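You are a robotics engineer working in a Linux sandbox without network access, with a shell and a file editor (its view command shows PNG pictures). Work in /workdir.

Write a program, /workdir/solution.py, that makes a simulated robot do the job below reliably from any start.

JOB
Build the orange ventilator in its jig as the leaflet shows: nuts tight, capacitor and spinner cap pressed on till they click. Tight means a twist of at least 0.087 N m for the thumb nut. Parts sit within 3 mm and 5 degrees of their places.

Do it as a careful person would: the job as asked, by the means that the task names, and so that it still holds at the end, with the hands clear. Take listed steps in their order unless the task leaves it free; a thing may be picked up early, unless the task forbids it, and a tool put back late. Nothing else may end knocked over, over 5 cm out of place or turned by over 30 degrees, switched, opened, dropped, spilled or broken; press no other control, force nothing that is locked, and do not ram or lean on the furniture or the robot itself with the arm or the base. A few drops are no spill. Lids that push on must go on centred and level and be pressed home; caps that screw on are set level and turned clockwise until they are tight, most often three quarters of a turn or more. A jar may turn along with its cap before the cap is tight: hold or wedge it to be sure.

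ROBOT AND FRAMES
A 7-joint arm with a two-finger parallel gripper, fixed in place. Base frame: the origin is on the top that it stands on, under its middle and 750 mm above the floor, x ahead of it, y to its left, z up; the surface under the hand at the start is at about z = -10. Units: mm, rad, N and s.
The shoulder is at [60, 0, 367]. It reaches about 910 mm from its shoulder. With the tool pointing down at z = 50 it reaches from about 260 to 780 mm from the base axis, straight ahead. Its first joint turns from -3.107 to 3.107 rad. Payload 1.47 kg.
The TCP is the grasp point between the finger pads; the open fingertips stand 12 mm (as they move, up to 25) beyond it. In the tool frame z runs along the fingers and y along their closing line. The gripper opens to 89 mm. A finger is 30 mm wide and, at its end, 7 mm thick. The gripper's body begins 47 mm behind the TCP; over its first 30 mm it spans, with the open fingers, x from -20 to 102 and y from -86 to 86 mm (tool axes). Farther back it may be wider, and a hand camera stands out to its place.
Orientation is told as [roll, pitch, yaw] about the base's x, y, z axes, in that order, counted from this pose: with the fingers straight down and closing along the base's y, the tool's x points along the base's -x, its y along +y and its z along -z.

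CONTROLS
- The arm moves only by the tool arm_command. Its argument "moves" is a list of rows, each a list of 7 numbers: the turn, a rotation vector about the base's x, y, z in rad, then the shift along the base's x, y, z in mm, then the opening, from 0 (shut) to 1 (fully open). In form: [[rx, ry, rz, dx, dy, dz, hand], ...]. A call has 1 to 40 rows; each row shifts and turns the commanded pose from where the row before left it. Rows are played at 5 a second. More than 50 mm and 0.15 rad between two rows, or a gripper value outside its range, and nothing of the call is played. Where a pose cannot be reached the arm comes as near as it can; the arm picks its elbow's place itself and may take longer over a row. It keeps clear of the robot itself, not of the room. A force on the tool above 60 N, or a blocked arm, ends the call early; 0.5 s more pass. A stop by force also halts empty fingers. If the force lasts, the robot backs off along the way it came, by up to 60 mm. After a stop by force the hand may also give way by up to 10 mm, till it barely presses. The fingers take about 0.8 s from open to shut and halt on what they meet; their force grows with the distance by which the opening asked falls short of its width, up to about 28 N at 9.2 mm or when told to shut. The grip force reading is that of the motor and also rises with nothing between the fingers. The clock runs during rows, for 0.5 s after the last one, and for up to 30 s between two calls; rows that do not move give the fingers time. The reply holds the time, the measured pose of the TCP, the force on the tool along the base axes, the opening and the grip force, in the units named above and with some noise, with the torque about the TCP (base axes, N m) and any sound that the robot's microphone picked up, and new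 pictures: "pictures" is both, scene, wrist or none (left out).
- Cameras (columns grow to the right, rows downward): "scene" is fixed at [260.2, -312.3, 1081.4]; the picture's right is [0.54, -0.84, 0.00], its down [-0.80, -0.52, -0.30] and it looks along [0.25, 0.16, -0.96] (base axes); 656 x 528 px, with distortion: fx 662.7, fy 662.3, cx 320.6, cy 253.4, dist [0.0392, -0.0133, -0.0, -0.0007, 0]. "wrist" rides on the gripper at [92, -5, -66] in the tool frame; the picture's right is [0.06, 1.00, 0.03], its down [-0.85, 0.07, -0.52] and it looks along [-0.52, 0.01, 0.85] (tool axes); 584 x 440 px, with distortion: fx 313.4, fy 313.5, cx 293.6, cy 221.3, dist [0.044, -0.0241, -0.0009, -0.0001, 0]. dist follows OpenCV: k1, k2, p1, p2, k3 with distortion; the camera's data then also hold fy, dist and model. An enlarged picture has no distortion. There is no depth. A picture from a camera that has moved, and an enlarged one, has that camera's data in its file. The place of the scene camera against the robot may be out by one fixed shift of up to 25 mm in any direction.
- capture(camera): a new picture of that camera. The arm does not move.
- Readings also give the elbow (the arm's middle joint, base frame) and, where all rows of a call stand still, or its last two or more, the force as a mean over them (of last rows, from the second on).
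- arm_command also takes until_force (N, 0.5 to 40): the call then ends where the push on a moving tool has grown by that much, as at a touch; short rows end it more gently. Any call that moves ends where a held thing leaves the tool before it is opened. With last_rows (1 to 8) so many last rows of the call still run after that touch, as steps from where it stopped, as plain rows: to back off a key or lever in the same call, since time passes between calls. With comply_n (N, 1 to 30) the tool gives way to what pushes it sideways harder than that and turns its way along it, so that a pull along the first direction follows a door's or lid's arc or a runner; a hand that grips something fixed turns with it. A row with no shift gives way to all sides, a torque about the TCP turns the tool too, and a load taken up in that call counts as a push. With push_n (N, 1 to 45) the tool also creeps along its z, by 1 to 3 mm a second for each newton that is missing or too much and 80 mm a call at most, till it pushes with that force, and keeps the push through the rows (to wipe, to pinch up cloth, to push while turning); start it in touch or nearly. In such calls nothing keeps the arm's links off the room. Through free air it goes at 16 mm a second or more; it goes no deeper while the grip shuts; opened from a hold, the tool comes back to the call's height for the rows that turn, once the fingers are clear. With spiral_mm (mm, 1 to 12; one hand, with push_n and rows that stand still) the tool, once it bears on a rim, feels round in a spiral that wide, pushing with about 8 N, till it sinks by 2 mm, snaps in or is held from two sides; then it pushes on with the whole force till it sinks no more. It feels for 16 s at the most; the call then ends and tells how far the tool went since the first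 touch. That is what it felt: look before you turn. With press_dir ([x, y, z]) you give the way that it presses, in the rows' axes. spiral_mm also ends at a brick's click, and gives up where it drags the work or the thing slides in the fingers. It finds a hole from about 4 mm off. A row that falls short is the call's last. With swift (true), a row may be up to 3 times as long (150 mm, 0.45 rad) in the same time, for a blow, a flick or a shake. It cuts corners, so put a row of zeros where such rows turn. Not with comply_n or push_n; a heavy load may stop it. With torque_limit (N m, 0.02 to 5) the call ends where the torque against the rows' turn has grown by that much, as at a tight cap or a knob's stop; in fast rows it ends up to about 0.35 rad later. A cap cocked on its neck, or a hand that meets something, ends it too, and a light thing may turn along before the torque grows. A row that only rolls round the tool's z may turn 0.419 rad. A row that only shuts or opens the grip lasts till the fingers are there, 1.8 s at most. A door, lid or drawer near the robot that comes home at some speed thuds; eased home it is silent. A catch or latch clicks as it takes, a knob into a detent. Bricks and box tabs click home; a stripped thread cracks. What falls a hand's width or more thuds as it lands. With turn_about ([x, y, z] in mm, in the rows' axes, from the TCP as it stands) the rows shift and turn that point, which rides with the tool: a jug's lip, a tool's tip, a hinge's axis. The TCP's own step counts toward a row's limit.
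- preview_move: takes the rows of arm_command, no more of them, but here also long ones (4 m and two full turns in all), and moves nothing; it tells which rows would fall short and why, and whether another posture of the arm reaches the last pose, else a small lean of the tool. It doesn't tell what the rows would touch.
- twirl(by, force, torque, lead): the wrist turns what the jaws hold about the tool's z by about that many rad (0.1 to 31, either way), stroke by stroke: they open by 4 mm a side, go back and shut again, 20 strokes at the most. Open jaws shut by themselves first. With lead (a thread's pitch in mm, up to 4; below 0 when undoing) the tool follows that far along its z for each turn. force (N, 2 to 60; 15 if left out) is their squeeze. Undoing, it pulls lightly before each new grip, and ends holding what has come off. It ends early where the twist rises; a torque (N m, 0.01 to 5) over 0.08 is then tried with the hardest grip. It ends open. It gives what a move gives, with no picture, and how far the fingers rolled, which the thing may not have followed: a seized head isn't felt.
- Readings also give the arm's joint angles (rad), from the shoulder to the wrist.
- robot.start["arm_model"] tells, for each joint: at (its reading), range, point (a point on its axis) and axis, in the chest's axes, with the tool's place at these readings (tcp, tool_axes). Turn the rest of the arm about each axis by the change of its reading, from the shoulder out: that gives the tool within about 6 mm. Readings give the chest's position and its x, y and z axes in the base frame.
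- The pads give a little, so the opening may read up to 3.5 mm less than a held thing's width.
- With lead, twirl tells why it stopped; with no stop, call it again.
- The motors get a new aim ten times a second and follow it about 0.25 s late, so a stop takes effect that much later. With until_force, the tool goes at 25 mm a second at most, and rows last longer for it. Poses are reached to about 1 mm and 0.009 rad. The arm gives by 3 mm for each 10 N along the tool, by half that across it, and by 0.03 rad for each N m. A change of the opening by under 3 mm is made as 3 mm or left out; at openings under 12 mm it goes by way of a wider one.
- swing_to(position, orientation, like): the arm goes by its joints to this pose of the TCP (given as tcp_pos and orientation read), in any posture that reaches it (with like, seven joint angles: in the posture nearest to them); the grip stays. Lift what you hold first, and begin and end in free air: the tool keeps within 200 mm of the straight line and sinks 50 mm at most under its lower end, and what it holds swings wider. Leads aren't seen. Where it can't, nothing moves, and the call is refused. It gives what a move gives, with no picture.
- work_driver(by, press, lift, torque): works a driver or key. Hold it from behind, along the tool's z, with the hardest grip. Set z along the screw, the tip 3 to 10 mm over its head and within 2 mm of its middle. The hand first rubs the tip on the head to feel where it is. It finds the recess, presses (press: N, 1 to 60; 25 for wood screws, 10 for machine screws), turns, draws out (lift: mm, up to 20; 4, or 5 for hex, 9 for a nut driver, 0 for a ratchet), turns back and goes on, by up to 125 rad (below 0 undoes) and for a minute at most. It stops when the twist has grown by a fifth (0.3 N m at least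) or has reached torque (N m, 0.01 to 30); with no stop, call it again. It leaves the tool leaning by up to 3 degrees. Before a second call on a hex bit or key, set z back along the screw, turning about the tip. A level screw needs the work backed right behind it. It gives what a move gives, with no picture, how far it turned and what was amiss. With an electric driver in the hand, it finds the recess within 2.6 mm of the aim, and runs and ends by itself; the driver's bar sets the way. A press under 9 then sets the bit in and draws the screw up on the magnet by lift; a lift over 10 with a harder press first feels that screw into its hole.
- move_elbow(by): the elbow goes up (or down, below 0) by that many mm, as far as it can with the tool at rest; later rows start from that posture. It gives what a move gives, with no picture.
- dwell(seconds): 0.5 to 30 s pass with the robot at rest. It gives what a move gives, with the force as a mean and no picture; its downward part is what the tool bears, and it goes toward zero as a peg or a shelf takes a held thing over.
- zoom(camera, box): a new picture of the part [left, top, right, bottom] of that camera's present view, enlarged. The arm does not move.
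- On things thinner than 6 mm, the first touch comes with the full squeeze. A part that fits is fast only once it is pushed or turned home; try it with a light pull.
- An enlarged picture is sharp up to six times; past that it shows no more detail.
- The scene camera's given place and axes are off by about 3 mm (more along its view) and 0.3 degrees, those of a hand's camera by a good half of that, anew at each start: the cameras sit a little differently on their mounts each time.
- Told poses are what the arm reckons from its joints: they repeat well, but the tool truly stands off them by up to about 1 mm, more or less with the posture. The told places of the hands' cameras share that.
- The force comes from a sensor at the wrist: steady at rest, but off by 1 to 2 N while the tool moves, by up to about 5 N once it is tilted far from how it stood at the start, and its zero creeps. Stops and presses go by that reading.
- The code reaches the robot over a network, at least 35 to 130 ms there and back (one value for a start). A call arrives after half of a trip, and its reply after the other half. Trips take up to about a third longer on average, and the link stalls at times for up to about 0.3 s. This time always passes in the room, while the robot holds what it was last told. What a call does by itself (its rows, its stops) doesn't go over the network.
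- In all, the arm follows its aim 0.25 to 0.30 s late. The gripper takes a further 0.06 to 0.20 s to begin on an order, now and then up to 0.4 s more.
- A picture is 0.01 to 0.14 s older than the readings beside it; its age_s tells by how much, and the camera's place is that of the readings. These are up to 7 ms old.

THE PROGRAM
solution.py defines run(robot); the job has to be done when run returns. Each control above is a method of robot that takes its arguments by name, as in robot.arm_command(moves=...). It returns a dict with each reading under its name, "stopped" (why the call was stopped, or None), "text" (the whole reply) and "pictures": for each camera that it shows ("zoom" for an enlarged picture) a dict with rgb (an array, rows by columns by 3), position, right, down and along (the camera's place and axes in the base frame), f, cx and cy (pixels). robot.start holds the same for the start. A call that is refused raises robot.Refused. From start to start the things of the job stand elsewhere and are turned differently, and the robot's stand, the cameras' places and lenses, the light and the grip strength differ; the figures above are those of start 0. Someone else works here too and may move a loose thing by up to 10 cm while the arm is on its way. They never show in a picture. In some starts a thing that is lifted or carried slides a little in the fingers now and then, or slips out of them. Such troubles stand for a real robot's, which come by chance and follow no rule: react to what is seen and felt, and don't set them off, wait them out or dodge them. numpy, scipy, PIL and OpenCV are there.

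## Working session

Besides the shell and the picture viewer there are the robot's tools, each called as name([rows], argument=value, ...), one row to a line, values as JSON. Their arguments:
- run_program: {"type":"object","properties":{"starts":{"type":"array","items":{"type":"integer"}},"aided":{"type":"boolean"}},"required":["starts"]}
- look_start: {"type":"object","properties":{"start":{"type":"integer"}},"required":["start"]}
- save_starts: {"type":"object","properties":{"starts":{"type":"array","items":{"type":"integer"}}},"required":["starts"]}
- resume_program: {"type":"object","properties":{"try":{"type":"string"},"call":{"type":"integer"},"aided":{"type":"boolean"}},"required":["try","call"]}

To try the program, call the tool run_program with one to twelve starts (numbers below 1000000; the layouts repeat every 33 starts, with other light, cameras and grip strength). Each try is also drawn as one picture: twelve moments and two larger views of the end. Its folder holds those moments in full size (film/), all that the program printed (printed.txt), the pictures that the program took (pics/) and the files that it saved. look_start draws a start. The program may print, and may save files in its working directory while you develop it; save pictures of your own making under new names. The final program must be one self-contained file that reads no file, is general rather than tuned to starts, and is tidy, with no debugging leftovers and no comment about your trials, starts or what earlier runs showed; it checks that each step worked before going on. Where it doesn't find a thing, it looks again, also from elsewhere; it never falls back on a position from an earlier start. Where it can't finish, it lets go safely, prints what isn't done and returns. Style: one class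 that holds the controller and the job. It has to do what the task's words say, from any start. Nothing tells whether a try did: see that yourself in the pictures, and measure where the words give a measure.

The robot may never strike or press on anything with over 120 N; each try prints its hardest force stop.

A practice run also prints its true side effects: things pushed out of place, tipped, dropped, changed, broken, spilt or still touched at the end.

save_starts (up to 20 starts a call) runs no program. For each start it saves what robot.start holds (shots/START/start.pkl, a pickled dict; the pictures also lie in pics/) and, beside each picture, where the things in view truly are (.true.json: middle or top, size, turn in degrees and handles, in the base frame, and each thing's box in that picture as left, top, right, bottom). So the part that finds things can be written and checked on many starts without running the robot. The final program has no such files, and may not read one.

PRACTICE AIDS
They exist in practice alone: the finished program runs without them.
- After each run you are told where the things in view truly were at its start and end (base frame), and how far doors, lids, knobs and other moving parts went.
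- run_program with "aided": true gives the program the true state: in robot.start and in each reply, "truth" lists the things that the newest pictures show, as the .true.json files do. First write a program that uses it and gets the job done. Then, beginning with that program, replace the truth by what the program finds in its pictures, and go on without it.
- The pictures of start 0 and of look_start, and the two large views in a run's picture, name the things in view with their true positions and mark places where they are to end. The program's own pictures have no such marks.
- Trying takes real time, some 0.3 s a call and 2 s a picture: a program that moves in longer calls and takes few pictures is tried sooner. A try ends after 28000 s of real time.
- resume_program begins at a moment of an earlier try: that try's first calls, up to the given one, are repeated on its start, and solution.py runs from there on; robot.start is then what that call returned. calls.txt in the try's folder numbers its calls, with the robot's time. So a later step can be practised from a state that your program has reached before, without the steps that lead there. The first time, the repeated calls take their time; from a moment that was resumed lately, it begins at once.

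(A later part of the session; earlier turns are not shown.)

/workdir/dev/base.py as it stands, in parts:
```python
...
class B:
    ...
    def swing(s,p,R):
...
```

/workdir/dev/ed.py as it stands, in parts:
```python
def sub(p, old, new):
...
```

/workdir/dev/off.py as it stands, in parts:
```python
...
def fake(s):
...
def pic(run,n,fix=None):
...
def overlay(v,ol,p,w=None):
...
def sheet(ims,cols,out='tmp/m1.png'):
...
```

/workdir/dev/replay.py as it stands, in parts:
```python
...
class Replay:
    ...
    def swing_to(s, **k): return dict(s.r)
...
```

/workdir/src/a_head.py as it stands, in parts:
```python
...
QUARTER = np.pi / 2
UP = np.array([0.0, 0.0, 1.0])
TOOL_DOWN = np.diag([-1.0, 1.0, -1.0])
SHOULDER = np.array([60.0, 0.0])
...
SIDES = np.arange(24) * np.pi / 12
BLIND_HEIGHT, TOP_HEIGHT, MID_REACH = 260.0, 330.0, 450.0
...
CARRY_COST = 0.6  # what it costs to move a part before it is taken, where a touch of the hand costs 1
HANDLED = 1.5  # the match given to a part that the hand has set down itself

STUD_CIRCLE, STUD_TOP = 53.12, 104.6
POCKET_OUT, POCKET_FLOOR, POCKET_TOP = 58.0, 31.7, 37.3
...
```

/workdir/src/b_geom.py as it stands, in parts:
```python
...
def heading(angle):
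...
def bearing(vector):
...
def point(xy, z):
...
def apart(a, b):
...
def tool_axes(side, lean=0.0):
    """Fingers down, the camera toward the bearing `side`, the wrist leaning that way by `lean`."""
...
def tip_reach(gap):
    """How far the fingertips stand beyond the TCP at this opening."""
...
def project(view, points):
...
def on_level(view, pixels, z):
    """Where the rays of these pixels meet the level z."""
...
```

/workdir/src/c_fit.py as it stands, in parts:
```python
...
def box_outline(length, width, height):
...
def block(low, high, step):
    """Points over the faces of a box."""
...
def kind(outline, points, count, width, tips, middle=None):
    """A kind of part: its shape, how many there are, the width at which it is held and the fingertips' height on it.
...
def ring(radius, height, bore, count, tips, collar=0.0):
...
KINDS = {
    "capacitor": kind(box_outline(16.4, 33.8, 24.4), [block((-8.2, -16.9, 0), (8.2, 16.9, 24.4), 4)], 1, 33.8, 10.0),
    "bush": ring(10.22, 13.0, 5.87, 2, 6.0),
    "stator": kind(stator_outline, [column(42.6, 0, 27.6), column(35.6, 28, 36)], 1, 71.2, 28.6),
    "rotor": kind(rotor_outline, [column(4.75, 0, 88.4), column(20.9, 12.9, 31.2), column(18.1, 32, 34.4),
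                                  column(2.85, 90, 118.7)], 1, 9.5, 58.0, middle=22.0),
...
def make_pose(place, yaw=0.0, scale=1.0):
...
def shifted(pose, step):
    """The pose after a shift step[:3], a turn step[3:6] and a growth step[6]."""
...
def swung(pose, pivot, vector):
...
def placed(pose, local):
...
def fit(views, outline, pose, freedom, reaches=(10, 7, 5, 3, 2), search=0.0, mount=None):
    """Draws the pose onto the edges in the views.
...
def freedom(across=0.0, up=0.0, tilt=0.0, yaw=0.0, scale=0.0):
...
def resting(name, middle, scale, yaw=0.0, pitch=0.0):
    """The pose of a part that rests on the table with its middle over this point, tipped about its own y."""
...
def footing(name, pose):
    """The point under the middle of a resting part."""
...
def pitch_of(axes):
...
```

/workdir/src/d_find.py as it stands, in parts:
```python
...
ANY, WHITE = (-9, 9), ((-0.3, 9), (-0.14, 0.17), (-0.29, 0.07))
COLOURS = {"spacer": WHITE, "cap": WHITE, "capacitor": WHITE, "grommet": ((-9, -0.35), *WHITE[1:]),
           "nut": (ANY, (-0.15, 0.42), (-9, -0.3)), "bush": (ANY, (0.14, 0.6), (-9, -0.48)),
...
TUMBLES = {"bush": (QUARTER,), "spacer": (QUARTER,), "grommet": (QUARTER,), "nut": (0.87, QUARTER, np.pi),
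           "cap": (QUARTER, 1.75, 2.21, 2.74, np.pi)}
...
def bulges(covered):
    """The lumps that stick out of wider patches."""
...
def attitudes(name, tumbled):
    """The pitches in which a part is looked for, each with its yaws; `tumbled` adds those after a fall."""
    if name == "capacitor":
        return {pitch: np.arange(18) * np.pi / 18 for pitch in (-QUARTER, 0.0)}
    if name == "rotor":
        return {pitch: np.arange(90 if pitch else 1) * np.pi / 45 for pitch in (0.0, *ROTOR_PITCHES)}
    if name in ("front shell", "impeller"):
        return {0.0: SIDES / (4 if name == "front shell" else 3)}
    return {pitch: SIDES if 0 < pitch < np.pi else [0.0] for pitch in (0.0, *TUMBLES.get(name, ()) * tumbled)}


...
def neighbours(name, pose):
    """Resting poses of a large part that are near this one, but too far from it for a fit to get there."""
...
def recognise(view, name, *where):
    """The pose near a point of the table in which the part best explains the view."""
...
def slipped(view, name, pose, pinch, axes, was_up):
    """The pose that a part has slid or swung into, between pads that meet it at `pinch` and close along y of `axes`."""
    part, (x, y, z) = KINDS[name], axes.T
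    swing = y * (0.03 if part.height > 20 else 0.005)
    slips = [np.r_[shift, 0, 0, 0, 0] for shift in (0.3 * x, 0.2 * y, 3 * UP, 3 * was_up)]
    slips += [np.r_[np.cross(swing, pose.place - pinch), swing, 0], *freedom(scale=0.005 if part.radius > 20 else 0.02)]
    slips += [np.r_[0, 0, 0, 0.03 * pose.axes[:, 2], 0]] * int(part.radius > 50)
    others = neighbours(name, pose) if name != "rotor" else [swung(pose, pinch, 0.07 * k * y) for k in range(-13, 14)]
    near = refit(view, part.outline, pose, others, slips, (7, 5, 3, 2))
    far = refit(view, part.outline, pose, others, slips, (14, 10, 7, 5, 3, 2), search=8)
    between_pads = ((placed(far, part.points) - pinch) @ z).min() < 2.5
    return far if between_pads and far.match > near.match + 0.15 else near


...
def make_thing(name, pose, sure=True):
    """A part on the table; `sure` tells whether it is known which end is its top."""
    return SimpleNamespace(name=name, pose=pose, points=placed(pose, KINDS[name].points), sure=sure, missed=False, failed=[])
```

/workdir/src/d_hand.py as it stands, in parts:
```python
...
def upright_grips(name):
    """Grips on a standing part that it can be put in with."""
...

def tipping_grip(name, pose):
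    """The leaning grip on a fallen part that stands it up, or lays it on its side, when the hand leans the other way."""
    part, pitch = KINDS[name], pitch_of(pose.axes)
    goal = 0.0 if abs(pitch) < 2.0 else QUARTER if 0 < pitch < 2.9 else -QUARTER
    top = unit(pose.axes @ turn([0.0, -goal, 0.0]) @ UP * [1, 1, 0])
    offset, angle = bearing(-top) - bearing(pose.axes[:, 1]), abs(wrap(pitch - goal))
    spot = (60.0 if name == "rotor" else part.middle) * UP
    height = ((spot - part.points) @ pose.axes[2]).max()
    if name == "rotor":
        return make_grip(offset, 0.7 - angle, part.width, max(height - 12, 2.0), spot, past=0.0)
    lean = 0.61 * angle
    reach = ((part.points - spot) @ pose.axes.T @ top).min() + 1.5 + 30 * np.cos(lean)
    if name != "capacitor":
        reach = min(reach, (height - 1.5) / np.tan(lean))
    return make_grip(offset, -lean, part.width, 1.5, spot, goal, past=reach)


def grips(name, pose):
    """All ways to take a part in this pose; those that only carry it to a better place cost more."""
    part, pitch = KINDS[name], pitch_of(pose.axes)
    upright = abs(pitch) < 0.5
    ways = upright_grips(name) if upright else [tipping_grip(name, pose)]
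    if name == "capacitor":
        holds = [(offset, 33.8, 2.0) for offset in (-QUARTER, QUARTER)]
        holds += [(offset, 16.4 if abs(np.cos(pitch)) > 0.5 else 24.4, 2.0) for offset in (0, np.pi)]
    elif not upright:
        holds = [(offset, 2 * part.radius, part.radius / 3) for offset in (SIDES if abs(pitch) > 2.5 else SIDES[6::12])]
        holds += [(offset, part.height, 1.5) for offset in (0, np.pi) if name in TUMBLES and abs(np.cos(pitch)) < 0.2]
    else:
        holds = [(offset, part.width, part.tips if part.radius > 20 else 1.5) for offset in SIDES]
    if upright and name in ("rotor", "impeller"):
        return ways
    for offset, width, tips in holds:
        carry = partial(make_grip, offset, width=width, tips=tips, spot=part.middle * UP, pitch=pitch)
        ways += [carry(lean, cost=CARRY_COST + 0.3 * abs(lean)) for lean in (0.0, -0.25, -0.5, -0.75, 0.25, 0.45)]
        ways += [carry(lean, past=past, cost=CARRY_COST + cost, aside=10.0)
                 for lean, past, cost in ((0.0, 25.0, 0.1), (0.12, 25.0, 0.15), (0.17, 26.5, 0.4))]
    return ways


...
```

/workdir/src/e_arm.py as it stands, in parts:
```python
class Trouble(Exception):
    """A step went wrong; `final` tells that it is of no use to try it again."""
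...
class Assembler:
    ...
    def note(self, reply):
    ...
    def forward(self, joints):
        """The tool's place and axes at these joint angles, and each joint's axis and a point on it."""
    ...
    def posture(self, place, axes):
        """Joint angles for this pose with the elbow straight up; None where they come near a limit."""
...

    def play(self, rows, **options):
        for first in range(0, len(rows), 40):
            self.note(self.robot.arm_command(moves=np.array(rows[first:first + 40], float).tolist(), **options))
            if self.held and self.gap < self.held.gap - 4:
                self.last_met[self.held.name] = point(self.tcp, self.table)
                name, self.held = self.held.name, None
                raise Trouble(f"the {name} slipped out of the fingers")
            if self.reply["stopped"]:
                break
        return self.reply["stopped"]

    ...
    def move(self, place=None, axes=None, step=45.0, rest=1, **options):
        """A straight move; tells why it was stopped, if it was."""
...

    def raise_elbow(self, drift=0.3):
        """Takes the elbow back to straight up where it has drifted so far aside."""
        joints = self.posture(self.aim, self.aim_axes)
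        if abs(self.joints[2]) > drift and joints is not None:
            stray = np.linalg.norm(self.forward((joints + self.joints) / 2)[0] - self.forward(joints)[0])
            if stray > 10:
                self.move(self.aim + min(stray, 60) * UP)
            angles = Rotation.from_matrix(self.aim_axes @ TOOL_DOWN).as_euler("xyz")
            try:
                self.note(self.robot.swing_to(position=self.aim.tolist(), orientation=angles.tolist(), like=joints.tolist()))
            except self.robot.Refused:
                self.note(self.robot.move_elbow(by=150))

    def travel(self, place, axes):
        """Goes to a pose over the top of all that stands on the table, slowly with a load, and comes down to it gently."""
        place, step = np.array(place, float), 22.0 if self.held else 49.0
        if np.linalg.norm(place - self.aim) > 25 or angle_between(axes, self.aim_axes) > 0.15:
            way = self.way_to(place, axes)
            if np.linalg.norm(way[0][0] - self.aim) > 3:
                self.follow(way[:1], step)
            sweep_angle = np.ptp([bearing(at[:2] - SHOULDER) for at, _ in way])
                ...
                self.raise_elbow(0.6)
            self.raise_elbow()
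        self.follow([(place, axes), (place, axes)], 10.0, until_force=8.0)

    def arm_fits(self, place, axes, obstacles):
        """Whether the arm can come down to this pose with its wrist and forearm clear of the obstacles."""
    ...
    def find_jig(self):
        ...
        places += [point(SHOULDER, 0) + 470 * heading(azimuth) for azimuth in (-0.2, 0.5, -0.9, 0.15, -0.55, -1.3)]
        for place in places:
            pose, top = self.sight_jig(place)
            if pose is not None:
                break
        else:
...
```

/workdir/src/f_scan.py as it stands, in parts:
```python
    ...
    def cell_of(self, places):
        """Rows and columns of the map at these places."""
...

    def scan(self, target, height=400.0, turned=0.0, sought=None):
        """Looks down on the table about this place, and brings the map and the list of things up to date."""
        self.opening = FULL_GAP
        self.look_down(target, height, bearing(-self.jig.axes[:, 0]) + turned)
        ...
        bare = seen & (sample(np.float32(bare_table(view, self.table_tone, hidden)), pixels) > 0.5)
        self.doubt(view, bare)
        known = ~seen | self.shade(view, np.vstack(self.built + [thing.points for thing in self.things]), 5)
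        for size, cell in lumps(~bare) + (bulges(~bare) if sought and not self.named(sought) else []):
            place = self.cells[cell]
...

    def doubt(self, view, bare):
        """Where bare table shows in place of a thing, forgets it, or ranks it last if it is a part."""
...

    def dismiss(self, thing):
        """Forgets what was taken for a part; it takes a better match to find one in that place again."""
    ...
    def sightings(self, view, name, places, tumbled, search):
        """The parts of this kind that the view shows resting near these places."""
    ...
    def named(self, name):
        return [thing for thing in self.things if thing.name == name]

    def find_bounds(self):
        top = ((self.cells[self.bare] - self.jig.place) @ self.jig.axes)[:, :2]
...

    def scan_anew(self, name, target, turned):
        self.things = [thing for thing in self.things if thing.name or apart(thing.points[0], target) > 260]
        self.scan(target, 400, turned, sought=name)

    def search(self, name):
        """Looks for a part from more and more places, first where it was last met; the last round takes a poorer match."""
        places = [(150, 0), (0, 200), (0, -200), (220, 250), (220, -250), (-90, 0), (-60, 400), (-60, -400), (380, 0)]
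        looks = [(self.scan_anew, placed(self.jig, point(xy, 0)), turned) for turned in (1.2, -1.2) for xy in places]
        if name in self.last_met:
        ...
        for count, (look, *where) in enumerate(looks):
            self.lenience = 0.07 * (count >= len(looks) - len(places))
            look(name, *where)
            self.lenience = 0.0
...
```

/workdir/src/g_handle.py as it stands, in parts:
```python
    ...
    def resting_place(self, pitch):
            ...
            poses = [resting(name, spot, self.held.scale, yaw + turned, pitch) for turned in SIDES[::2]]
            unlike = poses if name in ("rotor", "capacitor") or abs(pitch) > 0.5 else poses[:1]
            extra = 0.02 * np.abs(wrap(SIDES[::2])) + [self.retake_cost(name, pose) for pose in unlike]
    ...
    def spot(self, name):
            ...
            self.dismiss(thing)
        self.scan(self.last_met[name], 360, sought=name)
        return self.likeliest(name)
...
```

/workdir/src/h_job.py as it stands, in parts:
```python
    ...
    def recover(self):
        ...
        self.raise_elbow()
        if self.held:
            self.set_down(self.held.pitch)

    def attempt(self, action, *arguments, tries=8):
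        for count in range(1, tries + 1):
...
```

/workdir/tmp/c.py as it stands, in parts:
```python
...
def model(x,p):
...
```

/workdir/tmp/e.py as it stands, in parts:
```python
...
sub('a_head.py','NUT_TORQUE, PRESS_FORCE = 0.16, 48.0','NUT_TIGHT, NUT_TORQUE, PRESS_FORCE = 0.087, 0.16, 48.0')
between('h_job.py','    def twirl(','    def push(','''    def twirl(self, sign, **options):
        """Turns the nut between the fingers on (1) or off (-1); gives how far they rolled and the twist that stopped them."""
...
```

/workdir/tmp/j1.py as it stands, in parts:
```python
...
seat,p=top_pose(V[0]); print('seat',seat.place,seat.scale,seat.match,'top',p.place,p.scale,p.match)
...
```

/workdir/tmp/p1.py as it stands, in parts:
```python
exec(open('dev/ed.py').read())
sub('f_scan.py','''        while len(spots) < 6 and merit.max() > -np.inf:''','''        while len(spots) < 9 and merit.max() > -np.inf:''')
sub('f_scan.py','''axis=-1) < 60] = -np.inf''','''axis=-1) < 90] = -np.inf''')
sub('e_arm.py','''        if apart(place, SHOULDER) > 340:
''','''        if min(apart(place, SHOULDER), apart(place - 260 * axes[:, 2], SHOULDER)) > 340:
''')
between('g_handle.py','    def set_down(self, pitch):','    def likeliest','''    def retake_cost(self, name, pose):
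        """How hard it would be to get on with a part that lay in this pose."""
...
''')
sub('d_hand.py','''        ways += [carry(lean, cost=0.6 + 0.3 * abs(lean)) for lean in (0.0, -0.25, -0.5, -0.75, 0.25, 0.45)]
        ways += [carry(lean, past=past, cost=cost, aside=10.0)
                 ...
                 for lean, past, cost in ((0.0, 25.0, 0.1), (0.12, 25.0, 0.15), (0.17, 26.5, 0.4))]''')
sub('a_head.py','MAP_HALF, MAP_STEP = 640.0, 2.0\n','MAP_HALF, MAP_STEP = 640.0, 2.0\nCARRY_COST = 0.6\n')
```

View /workdir/tmp/m1.png

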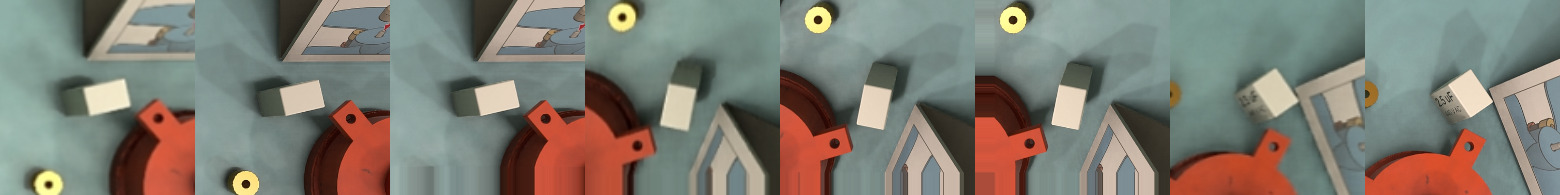

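```bash
cd /workdir && python3 - <<'P'
exec(open('dev/ed.py').read())
# upended capacitor
sub('a_head.py', """HANDLED = 1.5  # the match given to a part that the hand has set down itself
""", """HANDLED = 1.5  # the match given to a part that the hand has set down itself
UPENDED = "upended capacitor"  # on its small end, the capacitor counts as a kind of its own till it is laid flat
""")
sub('c_fit.py', """    "bush": ring(10.22""", """    UPENDED: kind(box_outline(16.4, 24.4, 33.8), [block((-8.2, -12.2, 0), (8.2, 12.2, 33.8), 4)], 0, 24.4, 14.0),
    "bush": ring(10.22""")
sub('d_find.py', '''"capacitor": WHITE, "grommet"''', '''"capacitor": WHITE, UPENDED: WHITE, "grommet"''')
sub('d_find.py', """    if name == "capacitor":
        return {pitch: np.arange(18) * np.pi / 18 for pitch in (-QUARTER, 0.0)}
""", """    if name in ("capacitor", UPENDED):
        return {pitch: np.arange(18) * np.pi / 18 for pitch in ((0.0,) if name == UPENDED else (-QUARTER, 0.0))}
""")
sub('d_find.py', """which end is its top.\"\"\"
""", """which end is its top.\"\"\"
    if name == UPENDED and abs(pitch_of(pose.axes)) > 0.5:
        flat = resting("capacitor", footing(name, pose), pose.scale, bearing(pose.axes[:, 1]), -QUARTER)
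        name, flat.match, pose, sure = "capacitor", pose.match, flat, False
""")
sub('d_hand.py', """def tipping_grip(name, pose):
    \"\"\"The leaning grip on a fallen part that stands it up, or lays it on its side, when the hand leans the other way.\"\"\"
    part, pitch = KINDS[name], pitch_of(pose.axes)
    goal = 0.0 if abs(pitch) < 2.0 else QUARTER if 0 < pitch < 2.9 else -QUARTER
""", """def tipping_grip(name, pose, goal):
    \"\"\"The leaning grip on a fallen part that tips it to the pitch `goal` when the hand leans the other way.\"\"\"
    part, pitch = KINDS[name], pitch_of(pose.axes)
""")
sub('d_hand.py', """    ways = upright_grips(name) if upright else [tipping_grip(name, pose)]
    if name == "capacitor":
""", """    goal = 0.0 if abs(pitch) < 2.0 else QUARTER if 0 < pitch < 2.9 else -QUARTER
    ways = upright_grips(name) if upright else [tipping_grip(name, pose, goal)]
    if name == UPENDED:
        ways = [tipping_grip(name, pose, flat) for flat in (-QUARTER, QUARTER)]
        holds = [(offset, width, part.tips) for offset, width in zip(SIDES[::6], (16.4, 24.4) * 2)]
    elif name == "capacitor":
""")
sub('f_scan.py', """        for place in places:
            pose = recognise(view, name, place, self.scale, tumbled, search)
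""", """        if tumbled and name == "capacitor":
            yield from self.sightings(view, UPENDED, places, tumbled, search)
        for place in places:
            pose = recognise(view, name, place, self.scale, tumbled, search)
""")
sub('f_scan.py', """if thing.name == name]

    def find_bounds""", """if thing.name in (name, f"upended {name}")]

    def find_bounds""")
sub('g_handle.py', '''if name in ("rotor", "capacitor") or''', '''if name in ("rotor", "capacitor", UPENDED) or''')

# fresh looks, and searches that skip what cannot be reached
sub('f_scan.py', """    def scan(self, target, height=400.0, turned=0.0, sought=None):
        \"\"\"Looks down on the table about this place, and brings the map and the list of things up to date.\"\"\"
""", """    def scan(self, target, height=400.0, turned=0.0, sought=None, afresh=False):
        \"\"\"Looks down on the table about this place, and brings the map and the list of things up to date.

        With `afresh` the small things there are all made out anew: a part that falls can push others aside.
        \"\"\"
""")
sub('f_scan.py', """        self.doubt(view, bare)
""", """        if afresh:
            self.forget(seen & (np.linalg.norm((self.cells - view.eye)[..., :2], axis=-1) < 0.6 * height), sought)
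        self.doubt(view, bare)
""")
sub('f_scan.py', "(bulges(~bare) if sought and not self.named(sought) else [])", "(bulges(~bare) if afresh else [])")
sub('f_scan.py', """    def dismiss(self, thing):""", """    def forget(self, cells, but):
        \"\"\"Forgets the small things well within these cells of the map, save the parts of one kind.\"\"\"
        inside, small = ndimage.binary_erosion(cells, iterations=8), {None, *TUMBLES} - {but}
        self.things = [thing for thing in self.things if not (thing.name in small and inside[self.cell_of(thing.points.mean(0))])]

    def dismiss(self, thing):""")
sub('f_scan.py', """    def scan_anew(self, name, target, turned):
        self.things = [thing for thing in self.things if thing.name or apart(thing.points[0], target) > 260]
        self.scan(target, 400, turned, sought=name)

""", "")
s=open('src/f_scan.py').read()
i=s.index("        looks = [(self.scan_anew"); j=s.index("            self.lenience = 0.0\n")
s=s[:i]+'''        scan = partial(self.scan, sought=name, afresh=True)
        looks = [partial(scan, placed(self.jig, point(xy, 0)), turned=turned) for turned in (1.2, -1.2) for xy in places]
        if name in self.last_met:
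            near = apart(self.last_met[name], self.jig.place) < 130
            looks[:0] = ([partial(scan, self.last_met[name], turned=turned) for turned in (0.0, 2.0)]
                         + [partial(self.scan_jig, name)] * near)
        for count, look in enumerate(looks):
            self.lenience = 0.07 * (count >= len(looks) - len(places))
            try:
                look()
            except Trouble:
                self.untangle()
'''+s[j:]
open('src/f_scan.py','w').write(s)
sub('g_handle.py', "self.scan(self.last_met[name], 360, sought=name)", "self.scan(self.last_met[name], 360, sought=name, afresh=bool(thing.failed))")

# the load, and the way out of a bad posture
sub('e_arm.py', """    def play(self, rows, **options):""", """    def mind_load(self):
        \"\"\"Tells by the fingers' gap where the held part is gone, or where the rotor has slid down to its thin end.\"\"\"
        held = self.held
        if held.name == "rotor" and max(held.gap - 6, 2) < self.gap < held.gap - 2:
            held.place, held.gap = held.place - 36 * held.axes[:, 2], self.gap
        elif self.gap < max(held.gap - 4, 1.5):
            self.last_met[held.name.replace("upended ", "")], self.held = point(self.tcp, self.table), None
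            raise Trouble(f"the {held.name} slipped out of the fingers")

    def play(self, rows, **options):""")
sub('e_arm.py', """            if self.held and self.gap < self.held.gap - 4:
                self.last_met[self.held.name] = point(self.tcp, self.table)
                name, self.held = self.held.name, None
                raise Trouble(f"the {name} slipped out of the fingers")
""", """            if self.held:
                self.mind_load()
""")
sub('d_find.py', """    others = neighbours(name, pose) if name != "rotor" else [swung(pose, pinch, 0.07 * k * y) for k in range(-13, 14)]
""", """    others = neighbours(name, pose)
    if name == "rotor":
        others = [swung(pose, pinch, 0.07 * k * y) for k in range(-13, 14)]
        others += [shifted(pose, np.r_[slide * pose.axes[:, 2], 0, 0, 0, 0]) for slide in (-24, -16, -8, 8)]
""")
s=open('src/e_arm.py').read()
i=s.index("    def raise_elbow("); j=s.index("    def travel(")
s=s[:i]+'''    def swing(self, place, axes, joints):
        \"\"\"Goes to a pose by the joints, into this posture; tells whether there was a way.\"\"\"
        angles = Rotation.from_matrix(axes @ TOOL_DOWN).as_euler("xyz")
        try:
            self.note(self.robot.swing_to(position=place.tolist(), orientation=angles.tolist(), like=joints.tolist()))
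        except self.robot.Refused:
            return False
        return True

    def raise_elbow(self, drift=0.3):
        \"\"\"Takes the elbow back to straight up where it has drifted so far aside.\"\"\"
        joints = self.posture(self.aim, self.aim_axes)
        if abs(self.joints[2]) > drift and joints is not None:
            stray = np.linalg.norm(self.forward((joints + self.joints) / 2)[0] - self.forward(joints)[0])
            if stray > 10:
                self.move(self.aim + min(stray, 60) * UP)
            if not self.swing(self.aim, self.aim_axes, joints):
                self.note(self.robot.move_elbow(by=150))

    def untangle(self):
        \"\"\"Where the elbow or the wrist has wound itself far round, swings the arm into an easy posture high over the table.\"\"\"
        if abs(self.joints[2]) < 1.0 and abs(self.joints[4]) < 1.8 and abs(self.joints[6]) < 4.0:
            return
        self.move(point(self.tcp, max(self.tcp[2], self.table + BLIND_HEIGHT)))
        for azimuth in np.linspace(bearing(self.tcp[:2] - SHOULDER), bearing(self.jig.place[:2] - SHOULDER), 3):
            place, axes = point(SHOULDER, self.table + TOP_HEIGHT) + 390 * heading(azimuth), tool_axes(azimuth)
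            joints = self.posture(place, axes)
            if joints is not None and self.swing(place, axes, joints):
                return

'''+s[j:]
open('src/e_arm.py','w').write(s)
sub('h_job.py', """        self.raise_elbow()
        if self.held:""", """        self.raise_elbow()
        if self.jig:
            self.untangle()
        if self.held:""")
sub('h_job.py', "tries=8)", "tries=12)")
P
dev/build.sh; python3 - <<'P'
exec(open('dev/off.py').read())
a=fake(0); print(np.array(a.model['range']).T)
tone=None
for k in (142,144,152,154,175):
    v=pic('059_start31',k); m=on_level(v,project(v,np.array([416,158,14.])),2.5); m[2]=-3.5
    print(k,[(n,round(p.match,2),footing(n,p).round()) for n in ('capacitor',UPENDED) for p in [recognise(v,n,m,1.04,True,15)]])
for w in grips(UPENDED,resting(UPENDED,np.zeros(3),1.))[:3]: print(w)
P
```

```text
[[-3.05 -2.02 -3.05 -0.05 -3.05 -1.66 -3.05]
 [ 3.05  2.06  3.05  3.16  3.05  3.11  3.05]]
142 [('capacitor', 0.57, array([414., 159.,  -4.])), ('upended capacitor', 0.77, array([413., 159.,  -3.]))]
144 [('capacitor', 0.59, array([417., 156.,  -4.])), ('upended capacitor', 0.78, array([413., 159.,  -3.]))]
152 [('capacitor', 0.58, array([418., 156.,  -4.])), ('upended capacitor', 0.78, array([414., 159.,  -3.]))]
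154 [('capacitor', 0.57, array([418., 156.,  -4.])), ('upended capacitor', 0.77, array([414., 159.,  -3.]))]
175 [('capacitor', 0.55, array([422., 157.,  -3.])), ('upended capacitor', 0.81, array([415., 157.,  -4.]))]
namespace(offset=-4.71238898038469, lean=-0.9581857593448869, width=24.4, tips=1.5, spot=array([ 0. ,  0. , 16.9]), pitch=-1.5707963267948966, past=np.float64(10.55015756129836), cost=0.0, aside=0.0)
namespace(offset=-1.5707963267948966, lean=-0.9581857593448869, width=24.4, tips=1.5, spot=array([ 0. ,  0. , 16.9]), pitch=1.5707963267948966, past=np.float64(10.55015756129836), cost=0.0, aside=0.0)
namespace(offset=np.float64(0.0), lean=0.0, width=16.4, tips=14.0, spot=array([ 0. ,  0. , 16.9]), pitch=-0.0, past=np.float64(15.0), cost=0.6, aside=0.0)
```

save_starts(starts=[54])

```text
shots/54: start.pkl, pics/000_scene.true.json, pics/000_wrist.true.json
```

```bash
cd /workdir && cat > tmp/r2.py <<'P'
exec(open('dev/off.py').read())
a=fake(54); run='059_start54'
def tool(v):
    ax=v.axes@a.lens_axes.T; return v.eye-ax@a.lens_place, ax
v=pic(run,286); t,ax=tool(v)
p=fit([v],KINDS['rotor'].outline,make_pose((158,190,-1.8),0,1.005),freedom(across=2),search=5); print(p.place,p.match)
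hp,ha=(p.place-t)@ax, ax.T@p.axes; up=ax[2]
v=pic(run,296); t,ax=tool(v); ims=[]
for sl in (0,25,36,48):
    q=SimpleNamespace(place=t+ax@(hp-sl*ha[:,2]),axes=ax@ha,scale=1.005,match=0)
    s=slipped(v,'rotor',q,t+(tip_reach(5)-4)*ax[:,2],ax,ax@up); print(sl,s.place,s.axes[:,2],round(s.match,2)); ims.append(overlay(v,KINDS['rotor'].outline,s,390))
sheet(ims,4)
P
python3 tmp/r2.py
```

```text
[161.97 194.93  -1.8 ] 0.4810126582278481
0 [471.32 -49.54  62.27] [-0.  0.  1.] 0.49
25 [446.45 -48.63  60.14] [ 0.2  -0.01  0.98] 0.54
36 [444.19 -48.36  49.2 ] [ 0.2  -0.01  0.98] 0.55
48 [361.38 -46.04  96.59] [ 0.78 -0.02  0.62] 0.75
```

```bash
cd /workdir && wc -l src/*.py solution.py && cat dev/build.sh && cat tmp/r2.py
```

```text
    34 src/a_head.py
   128 src/b_geom.py
   385 src/c_fit.py
   208 src/d_find.py
   134 src/d_hand.py
   316 src/e_arm.py
   207 src/f_scan.py
   273 src/g_handle.py
   152 src/h_job.py
  1837 solution.py
  3674 total
#!/bin/bash
cd /workdir; cat src/*.py "$@" > solution.py; python3 -m py_compile solution.py
exec(open('dev/off.py').read())
a=fake(54); run='059_start54'
def tool(v):
    ax=v.axes@a.lens_axes.T; return v.eye-ax@a.lens_place, ax
v=pic(run,286); t,ax=tool(v)
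p=fit([v],KINDS['rotor'].outline,make_pose((158,190,-1.8),0,1.005),freedom(across=2),search=5); print(p.place,p.match)
hp,ha=(p.place-t)@ax, ax.T@p.axes; up=ax[2]
v=pic(run,296); t,ax=tool(v); ims=[]
for sl in (0,25,36,48):
    q=SimpleNamespace(place=t+ax@(hp-sl*ha[:,2]),axes=ax@ha,scale=1.005,match=0)
    s=slipped(v,'rotor',q,t+(tip_reach(5)-4)*ax[:,2],ax,ax@up); print(sl,s.place,s.axes[:,2],round(s.match,2)); ims.append(overlay(v,KINDS['rotor'].outline,s,390))
sheet(ims,4)
```

```bash
cd /workdir && cat src/g_handle.py
```

```text
    # ------------------------------------------------------------ taking parts

    def grasp_pose(self, thing, way):
        """The tool's pose for this grip on the part."""
        pose, floor = thing.pose, thing.points[:, 2].min()
        side, low = bearing(pose.axes[:, 1]) + way.offset, 1 if way.lean >= 0 else -1
        axes = tool_axes(side, way.lean)
        corner = point(placed(pose, way.spot), floor + way.tips * self.scale) + low * way.past * heading(side)
        return corner - 15 * low * axes[:, 0] - tip_reach(way.width * self.scale) * axes[:, 2], axes

    def best_grip(self, thing):
        """The grip on this part that is within reach, leaves most room and needs least handling, and its cost."""
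        best, least = None, np.inf
        ways = grips(thing.name, thing.pose)
        for width in {way.width for way in ways}:
            alike = [way for way in ways if way.width == width]
            extra = np.array([way.cost + 0.5 * sum(np.exp(-abs(wrap(way.offset - bad.offset)) - abs(way.lean - bad.lean))
                                                   for bad in thing.failed) for way in alike])
            index, cost = self.roomiest([self.grasp_pose(thing, way) for way in alike],
                                        min(FULL_GAP, width * self.scale + 12), width * self.scale, extra, thing)
            if cost < least:
                best, least = alike[index], cost
        return best, least

    def view_of(self, outline, pose, margin):
        return self.close_up(placed(pose, outline((self.wrist_view().eye - pose.place) @ pose.axes / pose.scale)[:, :3]), margin)

    def measure(self, thing):
        """Finds a part's pose anew from close by; tells whether it lies as it was thought to."""
        part, was = KINDS[thing.name], thing.pose
        view = self.view_of(part.outline, was, 14)
        others = neighbours(thing.name, was)
        if thing.name in TUMBLES:
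            others = guesses(view, thing.name, footing(thing.name, was), was.scale, True, 10)
        pose = refit(view, part.outline, was, others, freedom(across=3, yaw=0.1, scale=0.02), search=10)
        if pose.match - (was.match < HANDLED) * off_colour(thing.name, view, pose, self.table_tone) < part.enough - 0.19:
            self.dismiss(thing)
            raise Trouble(f"the {thing.name} is not where it was")
        if thing.name == "nut":
            pose = read_collar(view, pose)
        if not thing.sure:
            pose, thing.sure = read_label(view, pose)
        pose.match = max(pose.match, was.match)
        thing.pose, thing.points, thing.missed = pose, placed(pose, part.points), False
        return apart(pose.place, was.place) < 6 and angle_between(pose.axes, was.axes) < 0.18

    def grip(self, opening):
        self.opening = opening
        self.play(self.still(1))

    def lower(self, place, force, step=5.0, aside=0.0):
        """Goes down to the place slowly, from straight over it or from `aside` of that; tells whether it met something."""
        rows = self.rows_to(point(place + aside, self.tcp[2] - 1), self.aim_axes) + self.rows_to(place, self.aim_axes, step)
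        return self.play(rows, until_force=force)

    def take(self, thing):
        """Picks a part up off the table; gives the grip that it is held by."""
        part = KINDS[thing.name]
        for _ in range(4):
            way = self.best_grip(thing)[0]
            if way is None:
                self.dismiss(thing)
                raise Trouble(f"the {thing.name} is out of reach")
            place, axes = self.grasp_pose(thing, way)
            width, aside = way.width * self.scale, way.aside * heading(side_of(axes))
            rise = (np.ptp(thing.points[:, 2]) - way.tips + 8) * UP + aside
            self.opening = min(FULL_GAP, width + 40)
            thing.failed.append(way)
            self.travel(place + rise + 30 * UP, axes)
            if self.measure(thing):
                break
            thing.failed.pop()
        else:
            self.dismiss(thing)
            raise Trouble(f"the {thing.name} was not made out")
        place, axes = self.grasp_pose(thing, way)
        self.opening = min(FULL_GAP, width + 12)
        met = self.play(self.rows_to(place + rise, axes, 10.0) + self.still(1), until_force=4.0)
        if met or self.lower(place, 3.0, aside=aside) and self.tcp[2] > place[2] + 2.5:
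            raise Trouble(f"the fingers met something over the {thing.name}")
        self.grip(0.0)
        if not width - 4.5 < self.gap < width + 2:
            raise Trouble(f"the fingers did not close on the {thing.name}")
        pose = refit(self.view_of(part.outline, thing.pose, 6), part.outline, thing.pose, neighbours(thing.name, thing.pose),
                     freedom(across=1, yaw=0.03, scale=0.01))
        self.things = [other for other in self.things if other is not thing]
        self.held = SimpleNamespace(name=thing.name, gap=self.gap, up=self.axes[2],
                                    pitch=0.0 if way.pitch is None else pitch_of(pose.axes))
        self.hold(pose)
        self.move(self.aim + 15 * UP + aside, step=8.0, rest=0)
        return way

    # ------------------------------------------------------------ a part in the hand

    def hold(self, pose):
        """Notes the held part's pose in the tool's frame."""
        self.held.place, self.held.axes = (pose.place - self.tcp) @ self.axes, self.axes.T @ pose.axes
        self.held.scale = pose.scale

    def held_pose(self):
        held = self.held
        return SimpleNamespace(place=self.tcp + self.axes @ held.place, axes=self.axes @ held.axes, scale=held.scale, match=0.0)

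    def tool_for(self, pose):
        """The tool's pose that gives the held part this pose."""
        axes = pose.axes @ self.held.axes.T
        return pose.place - axes @ self.held.place, axes

    def check_load(self):
        """Looks how the part has slid or swung in the fingers; tells whether it is still turned as it was."""
        name, pose = self.held.name, self.held_pose()
        pinch = self.tcp + (tip_reach(self.gap) - 4) * self.axes[:, 2]
        view = self.view_of(KINDS[name].outline, pose, 10)
        seen = slipped(view, name, pose, pinch, self.axes, self.axes @ self.held.up)
        if seen.match > 0.3 + 0.3 * min(angle_between(seen.axes, pose.axes), 0.5):
            self.hold(seen)
        return angle_between(self.held_pose().axes, pose.axes) < 0.1

    def bring(self, pose):
        """Takes the held part to this pose, anew where it turns out to have swung in the fingers."""
        for _ in range(3):
            self.travel(*self.tool_for(pose))
            if self.check_load():
                break

    def let_go(self, rise=25.0):
        gap, self.held = self.held.gap, None
        self.grip(min(FULL_GAP, gap + 8))
        self.move(self.aim + rise * UP, step=10.0, rest=0)

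    def retake_cost(self, name, pose):
        """How hard it would be to get on with a part that lay in this pose."""
        way, cost = self.best_grip(make_thing(name, pose))
        return 9.0 if way is None else cost + (way.cost >= CARRY_COST)

    def resting_place(self, pitch):
        """A pose on a free spot of the table for the held part, tipped by this much, where it is easy to take again."""
        name, best, least = self.held.name, None, np.inf
        yaw = bearing(self.held_pose().axes[:, 1]) - QUARTER
        for spot in self.free_spots(KINDS[name].radius):
            poses = [resting(name, spot, self.held.scale, yaw + turned, pitch) for turned in SIDES[::2]]
            unlike = poses if name in ("rotor", "capacitor", UPENDED) or abs(pitch) > 0.5 else poses[:1]
            extra = 0.02 * np.abs(wrap(SIDES[::2])) + [self.retake_cost(name, pose) for pose in unlike]
            index, cost = self.roomiest([self.tool_for(pose) for pose in poses], self.gap + 8, self.gap, extra)
            if cost < least - 0.1:
                best, least = poses[index], cost
            if least < 0.25:
                break
        if best is None:
            raise Trouble(f"there is no room to put the {name} down", final=True)
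        return best

    def set_down(self, pitch):
        """Puts the held part on the table, tipped by this much; a small one is left to settle the last of the way."""
        name, pose = self.held.name, self.resting_place(pitch)
        short = np.clip(wrap(self.held.pitch - pitch), -0.33, 0.33) * (name in TUMBLES and pitch == 0)
        release = resting(name, footing(name, pose), pose.scale, bearing(pose.axes[:, 1]) - QUARTER, pitch + short)
        self.bring(shifted(release, np.r_[18 * UP, 0, 0, 0, 0]))
        place, axes = self.tool_for(release)
        self.move(place + 12 * UP, axes)
        self.lower(place - 5 * UP, 2.5, step=2.5)
        pose.match, self.last_met[name] = HANDLED, pose.place
        self.things.append(make_thing(name, pose, sure=name != "capacitor"))
        self.let_go()

    def likeliest(self, name):
        """The part of this kind to go for: one that was just handled, else the most clearly seen."""
        if not self.named(name):
            self.search(name)
        return max(self.named(name), key=lambda thing: thing.pose.match - 0.3 * thing.missed - 0.2 * len(thing.failed))

    def spot(self, name):
        """Looks anew at the table round a part of this kind, and gives the one to go for."""
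        thing = self.likeliest(name)
        self.last_met[name] = thing.pose.place
        if len(thing.failed) > 3:
            self.dismiss(thing)
        self.scan(self.last_met[name], 360, sought=name, afresh=bool(thing.failed))
        return self.likeliest(name)

    def fetch(self, name):
        """Takes a part of this kind in a grip that it can be put in with, after standing it up or moving it if need be."""
        self.spot(name)
        for _ in range(6):
            way = self.take(self.likeliest(name))
            if way.pitch is None:
                return
            self.set_down(way.pitch)
        raise Trouble(f"the {name} could not be taken as it has to be")

    # ------------------------------------------------------------ putting parts in

    def foot_height(self):
        return (self.held_pose().place[2] - self.table) / self.scale

    def seated(self, step, height, yaw=0.0):
        """The pose of a part at this height over its seat, turned so against the jig."""
        return make_pose(placed(self.jig, point(step.place, height)), bearing(self.jig.axes[:, 0]) + yaw, self.scale)

    def uncover_seat(self, step):
        """Takes the held part aside to where neither it nor the fingers hide the seat from the camera."""
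        view, hand, shifts = self.wrist_view(), hand_points(self.gap, self.gap, 6), 50 * heading(SIDES)
        covers = np.vstack([placed(self.held_pose(), KINDS[step.name].points), self.tcp + hand[hand[:, 2] > -30] @ self.axes.T])
        room = cdist(project(view, self.seated(step, step.entry - 15).place - shifts), project(view, covers)).min(1)
        self.move(self.aim + shifts[room.argmax()], step=10.0, rest=2)

    def sight_seat(self, step):
        """Puts the jig's pose right by what shows of the seat from here; the shell has some play in the jig."""
        mark = shifted(self.jig, np.r_[step.lift * self.scale * UP, 0, 0, 0, 0])
        play = freedom(across=1.5, yaw=0.015 if step.mark is studs_outline else 0.0)
        seen = fit([self.view_of(step.mark, mark, 6)], step.mark, mark, play, (7, 5, 3, 2), search=3)
        if seen.match > 0.33:
            self.jig.place, self.jig.axes = self.jig.place + seen.place - mark.place, seen.axes

    def lift_out(self, step):
        self.move(self.aim + (step.entry + 18 - self.foot_height()) * self.scale * UP, step=8)

    def feel_foot(self, step, yaw):
        """Puts the held part's height right by touching the shaft's tip with its underside, beside the bore."""
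        place, axes = self.tool_for(self.seated(step, step.entry - 8, yaw))
        if self.lower(place + 7 * axes[:, 1], 3.0, step=2.0):
            self.hold(shifted(self.held_pose(), np.r_[(step.entry - self.foot_height()) * self.scale * UP, 0, 0, 0, 0]))
        self.move(self.aim + 4 * UP, rest=0)

    def bear_down(self, limit):
        """Pushes straight down with up to this force for as long as the part sinks, making up for the arm's give."""
        start, aim, rest, stalls = self.tcp, self.tcp, self.force, 0
        way = -0.3 * heading(bearing(start[:2] - SHOULDER)) - UP
        for _ in range(60):
            height, missing = self.tcp[2], limit - (self.force - rest)[2]
            shift = np.clip(0.5 * missing, -2, 3) * way + 0.8 * point(start - self.tcp, 0)
            aim = self.tcp if self.move(self.aim + shift, rest=2) else aim + shift
            stalls = stalls + 1 if missing < 3 and height - self.tcp[2] < 0.25 else 0
            if stalls > 5 or start[2] - self.tcp[2] > 34:
                break
        self.aim = aim
        self.play(self.rows_to(point(start, self.tcp[2]), self.aim_axes, 8.0) + self.still(1))

    def put(self, step):
        """Lowers the held part into its seat, trying round about where it lands on a rim; gives its turn against the jig."""
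        yaws = step.yaws or SIDES + bearing(self.held_pose().axes[:, 1]) - QUARTER - side_of(self.axes)
        end = step.home + step.drop
        deep_enough = step.entry - 1.4 if step.snug else end + 2.3
        index = self.roomiest([self.tool_for(self.seated(step, end, yaw)) for yaw in yaws], self.gap + 8, self.gap)[0]
        if index is None:
            raise Trouble(f"the {step.name} cannot be put in with this grip")
        yaw = yaws[index]
        self.bring(self.seated(step, step.entry + 18, yaw))
        if step.snug:
            self.uncover_seat(step)
        self.sight_seat(step)
        self.move(*self.tool_for(self.seated(step, step.entry + 4 + 4 * step.snug, yaw)), step=10, rest=2)
        if step.snug:
            self.feel_foot(step, yaw)
        for k, (aside, turned) in enumerate(PROBES):
            if step.hidden and k % 8 == 1:
                self.lift_out(step)
                self.check_load()
            place, axes = self.tool_for(self.seated(step, end - (0 if step.drop else 5), yaw + turned))
            if k:
                self.move(self.aim + 4 * UP, axes, rest=0)
            self.lower(place + aside, step.force, step=2.5)
            if step.snug and step.entry - 12 < self.foot_height() < deep_enough:
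                self.bear_down(14.0)
            if k == 1 and not (step.hidden or step.snug) and self.foot_height() > deep_enough:
                self.check_load()
            if self.foot_height() < deep_enough:
                if KINDS[step.name].radius < 50 or self.check_load() and (step.snug or self.foot_height() < deep_enough + 1.5):
                    return yaw
                break
        self.lift_out(step)
        raise Trouble(f"the {step.name} does not go into its seat")
```

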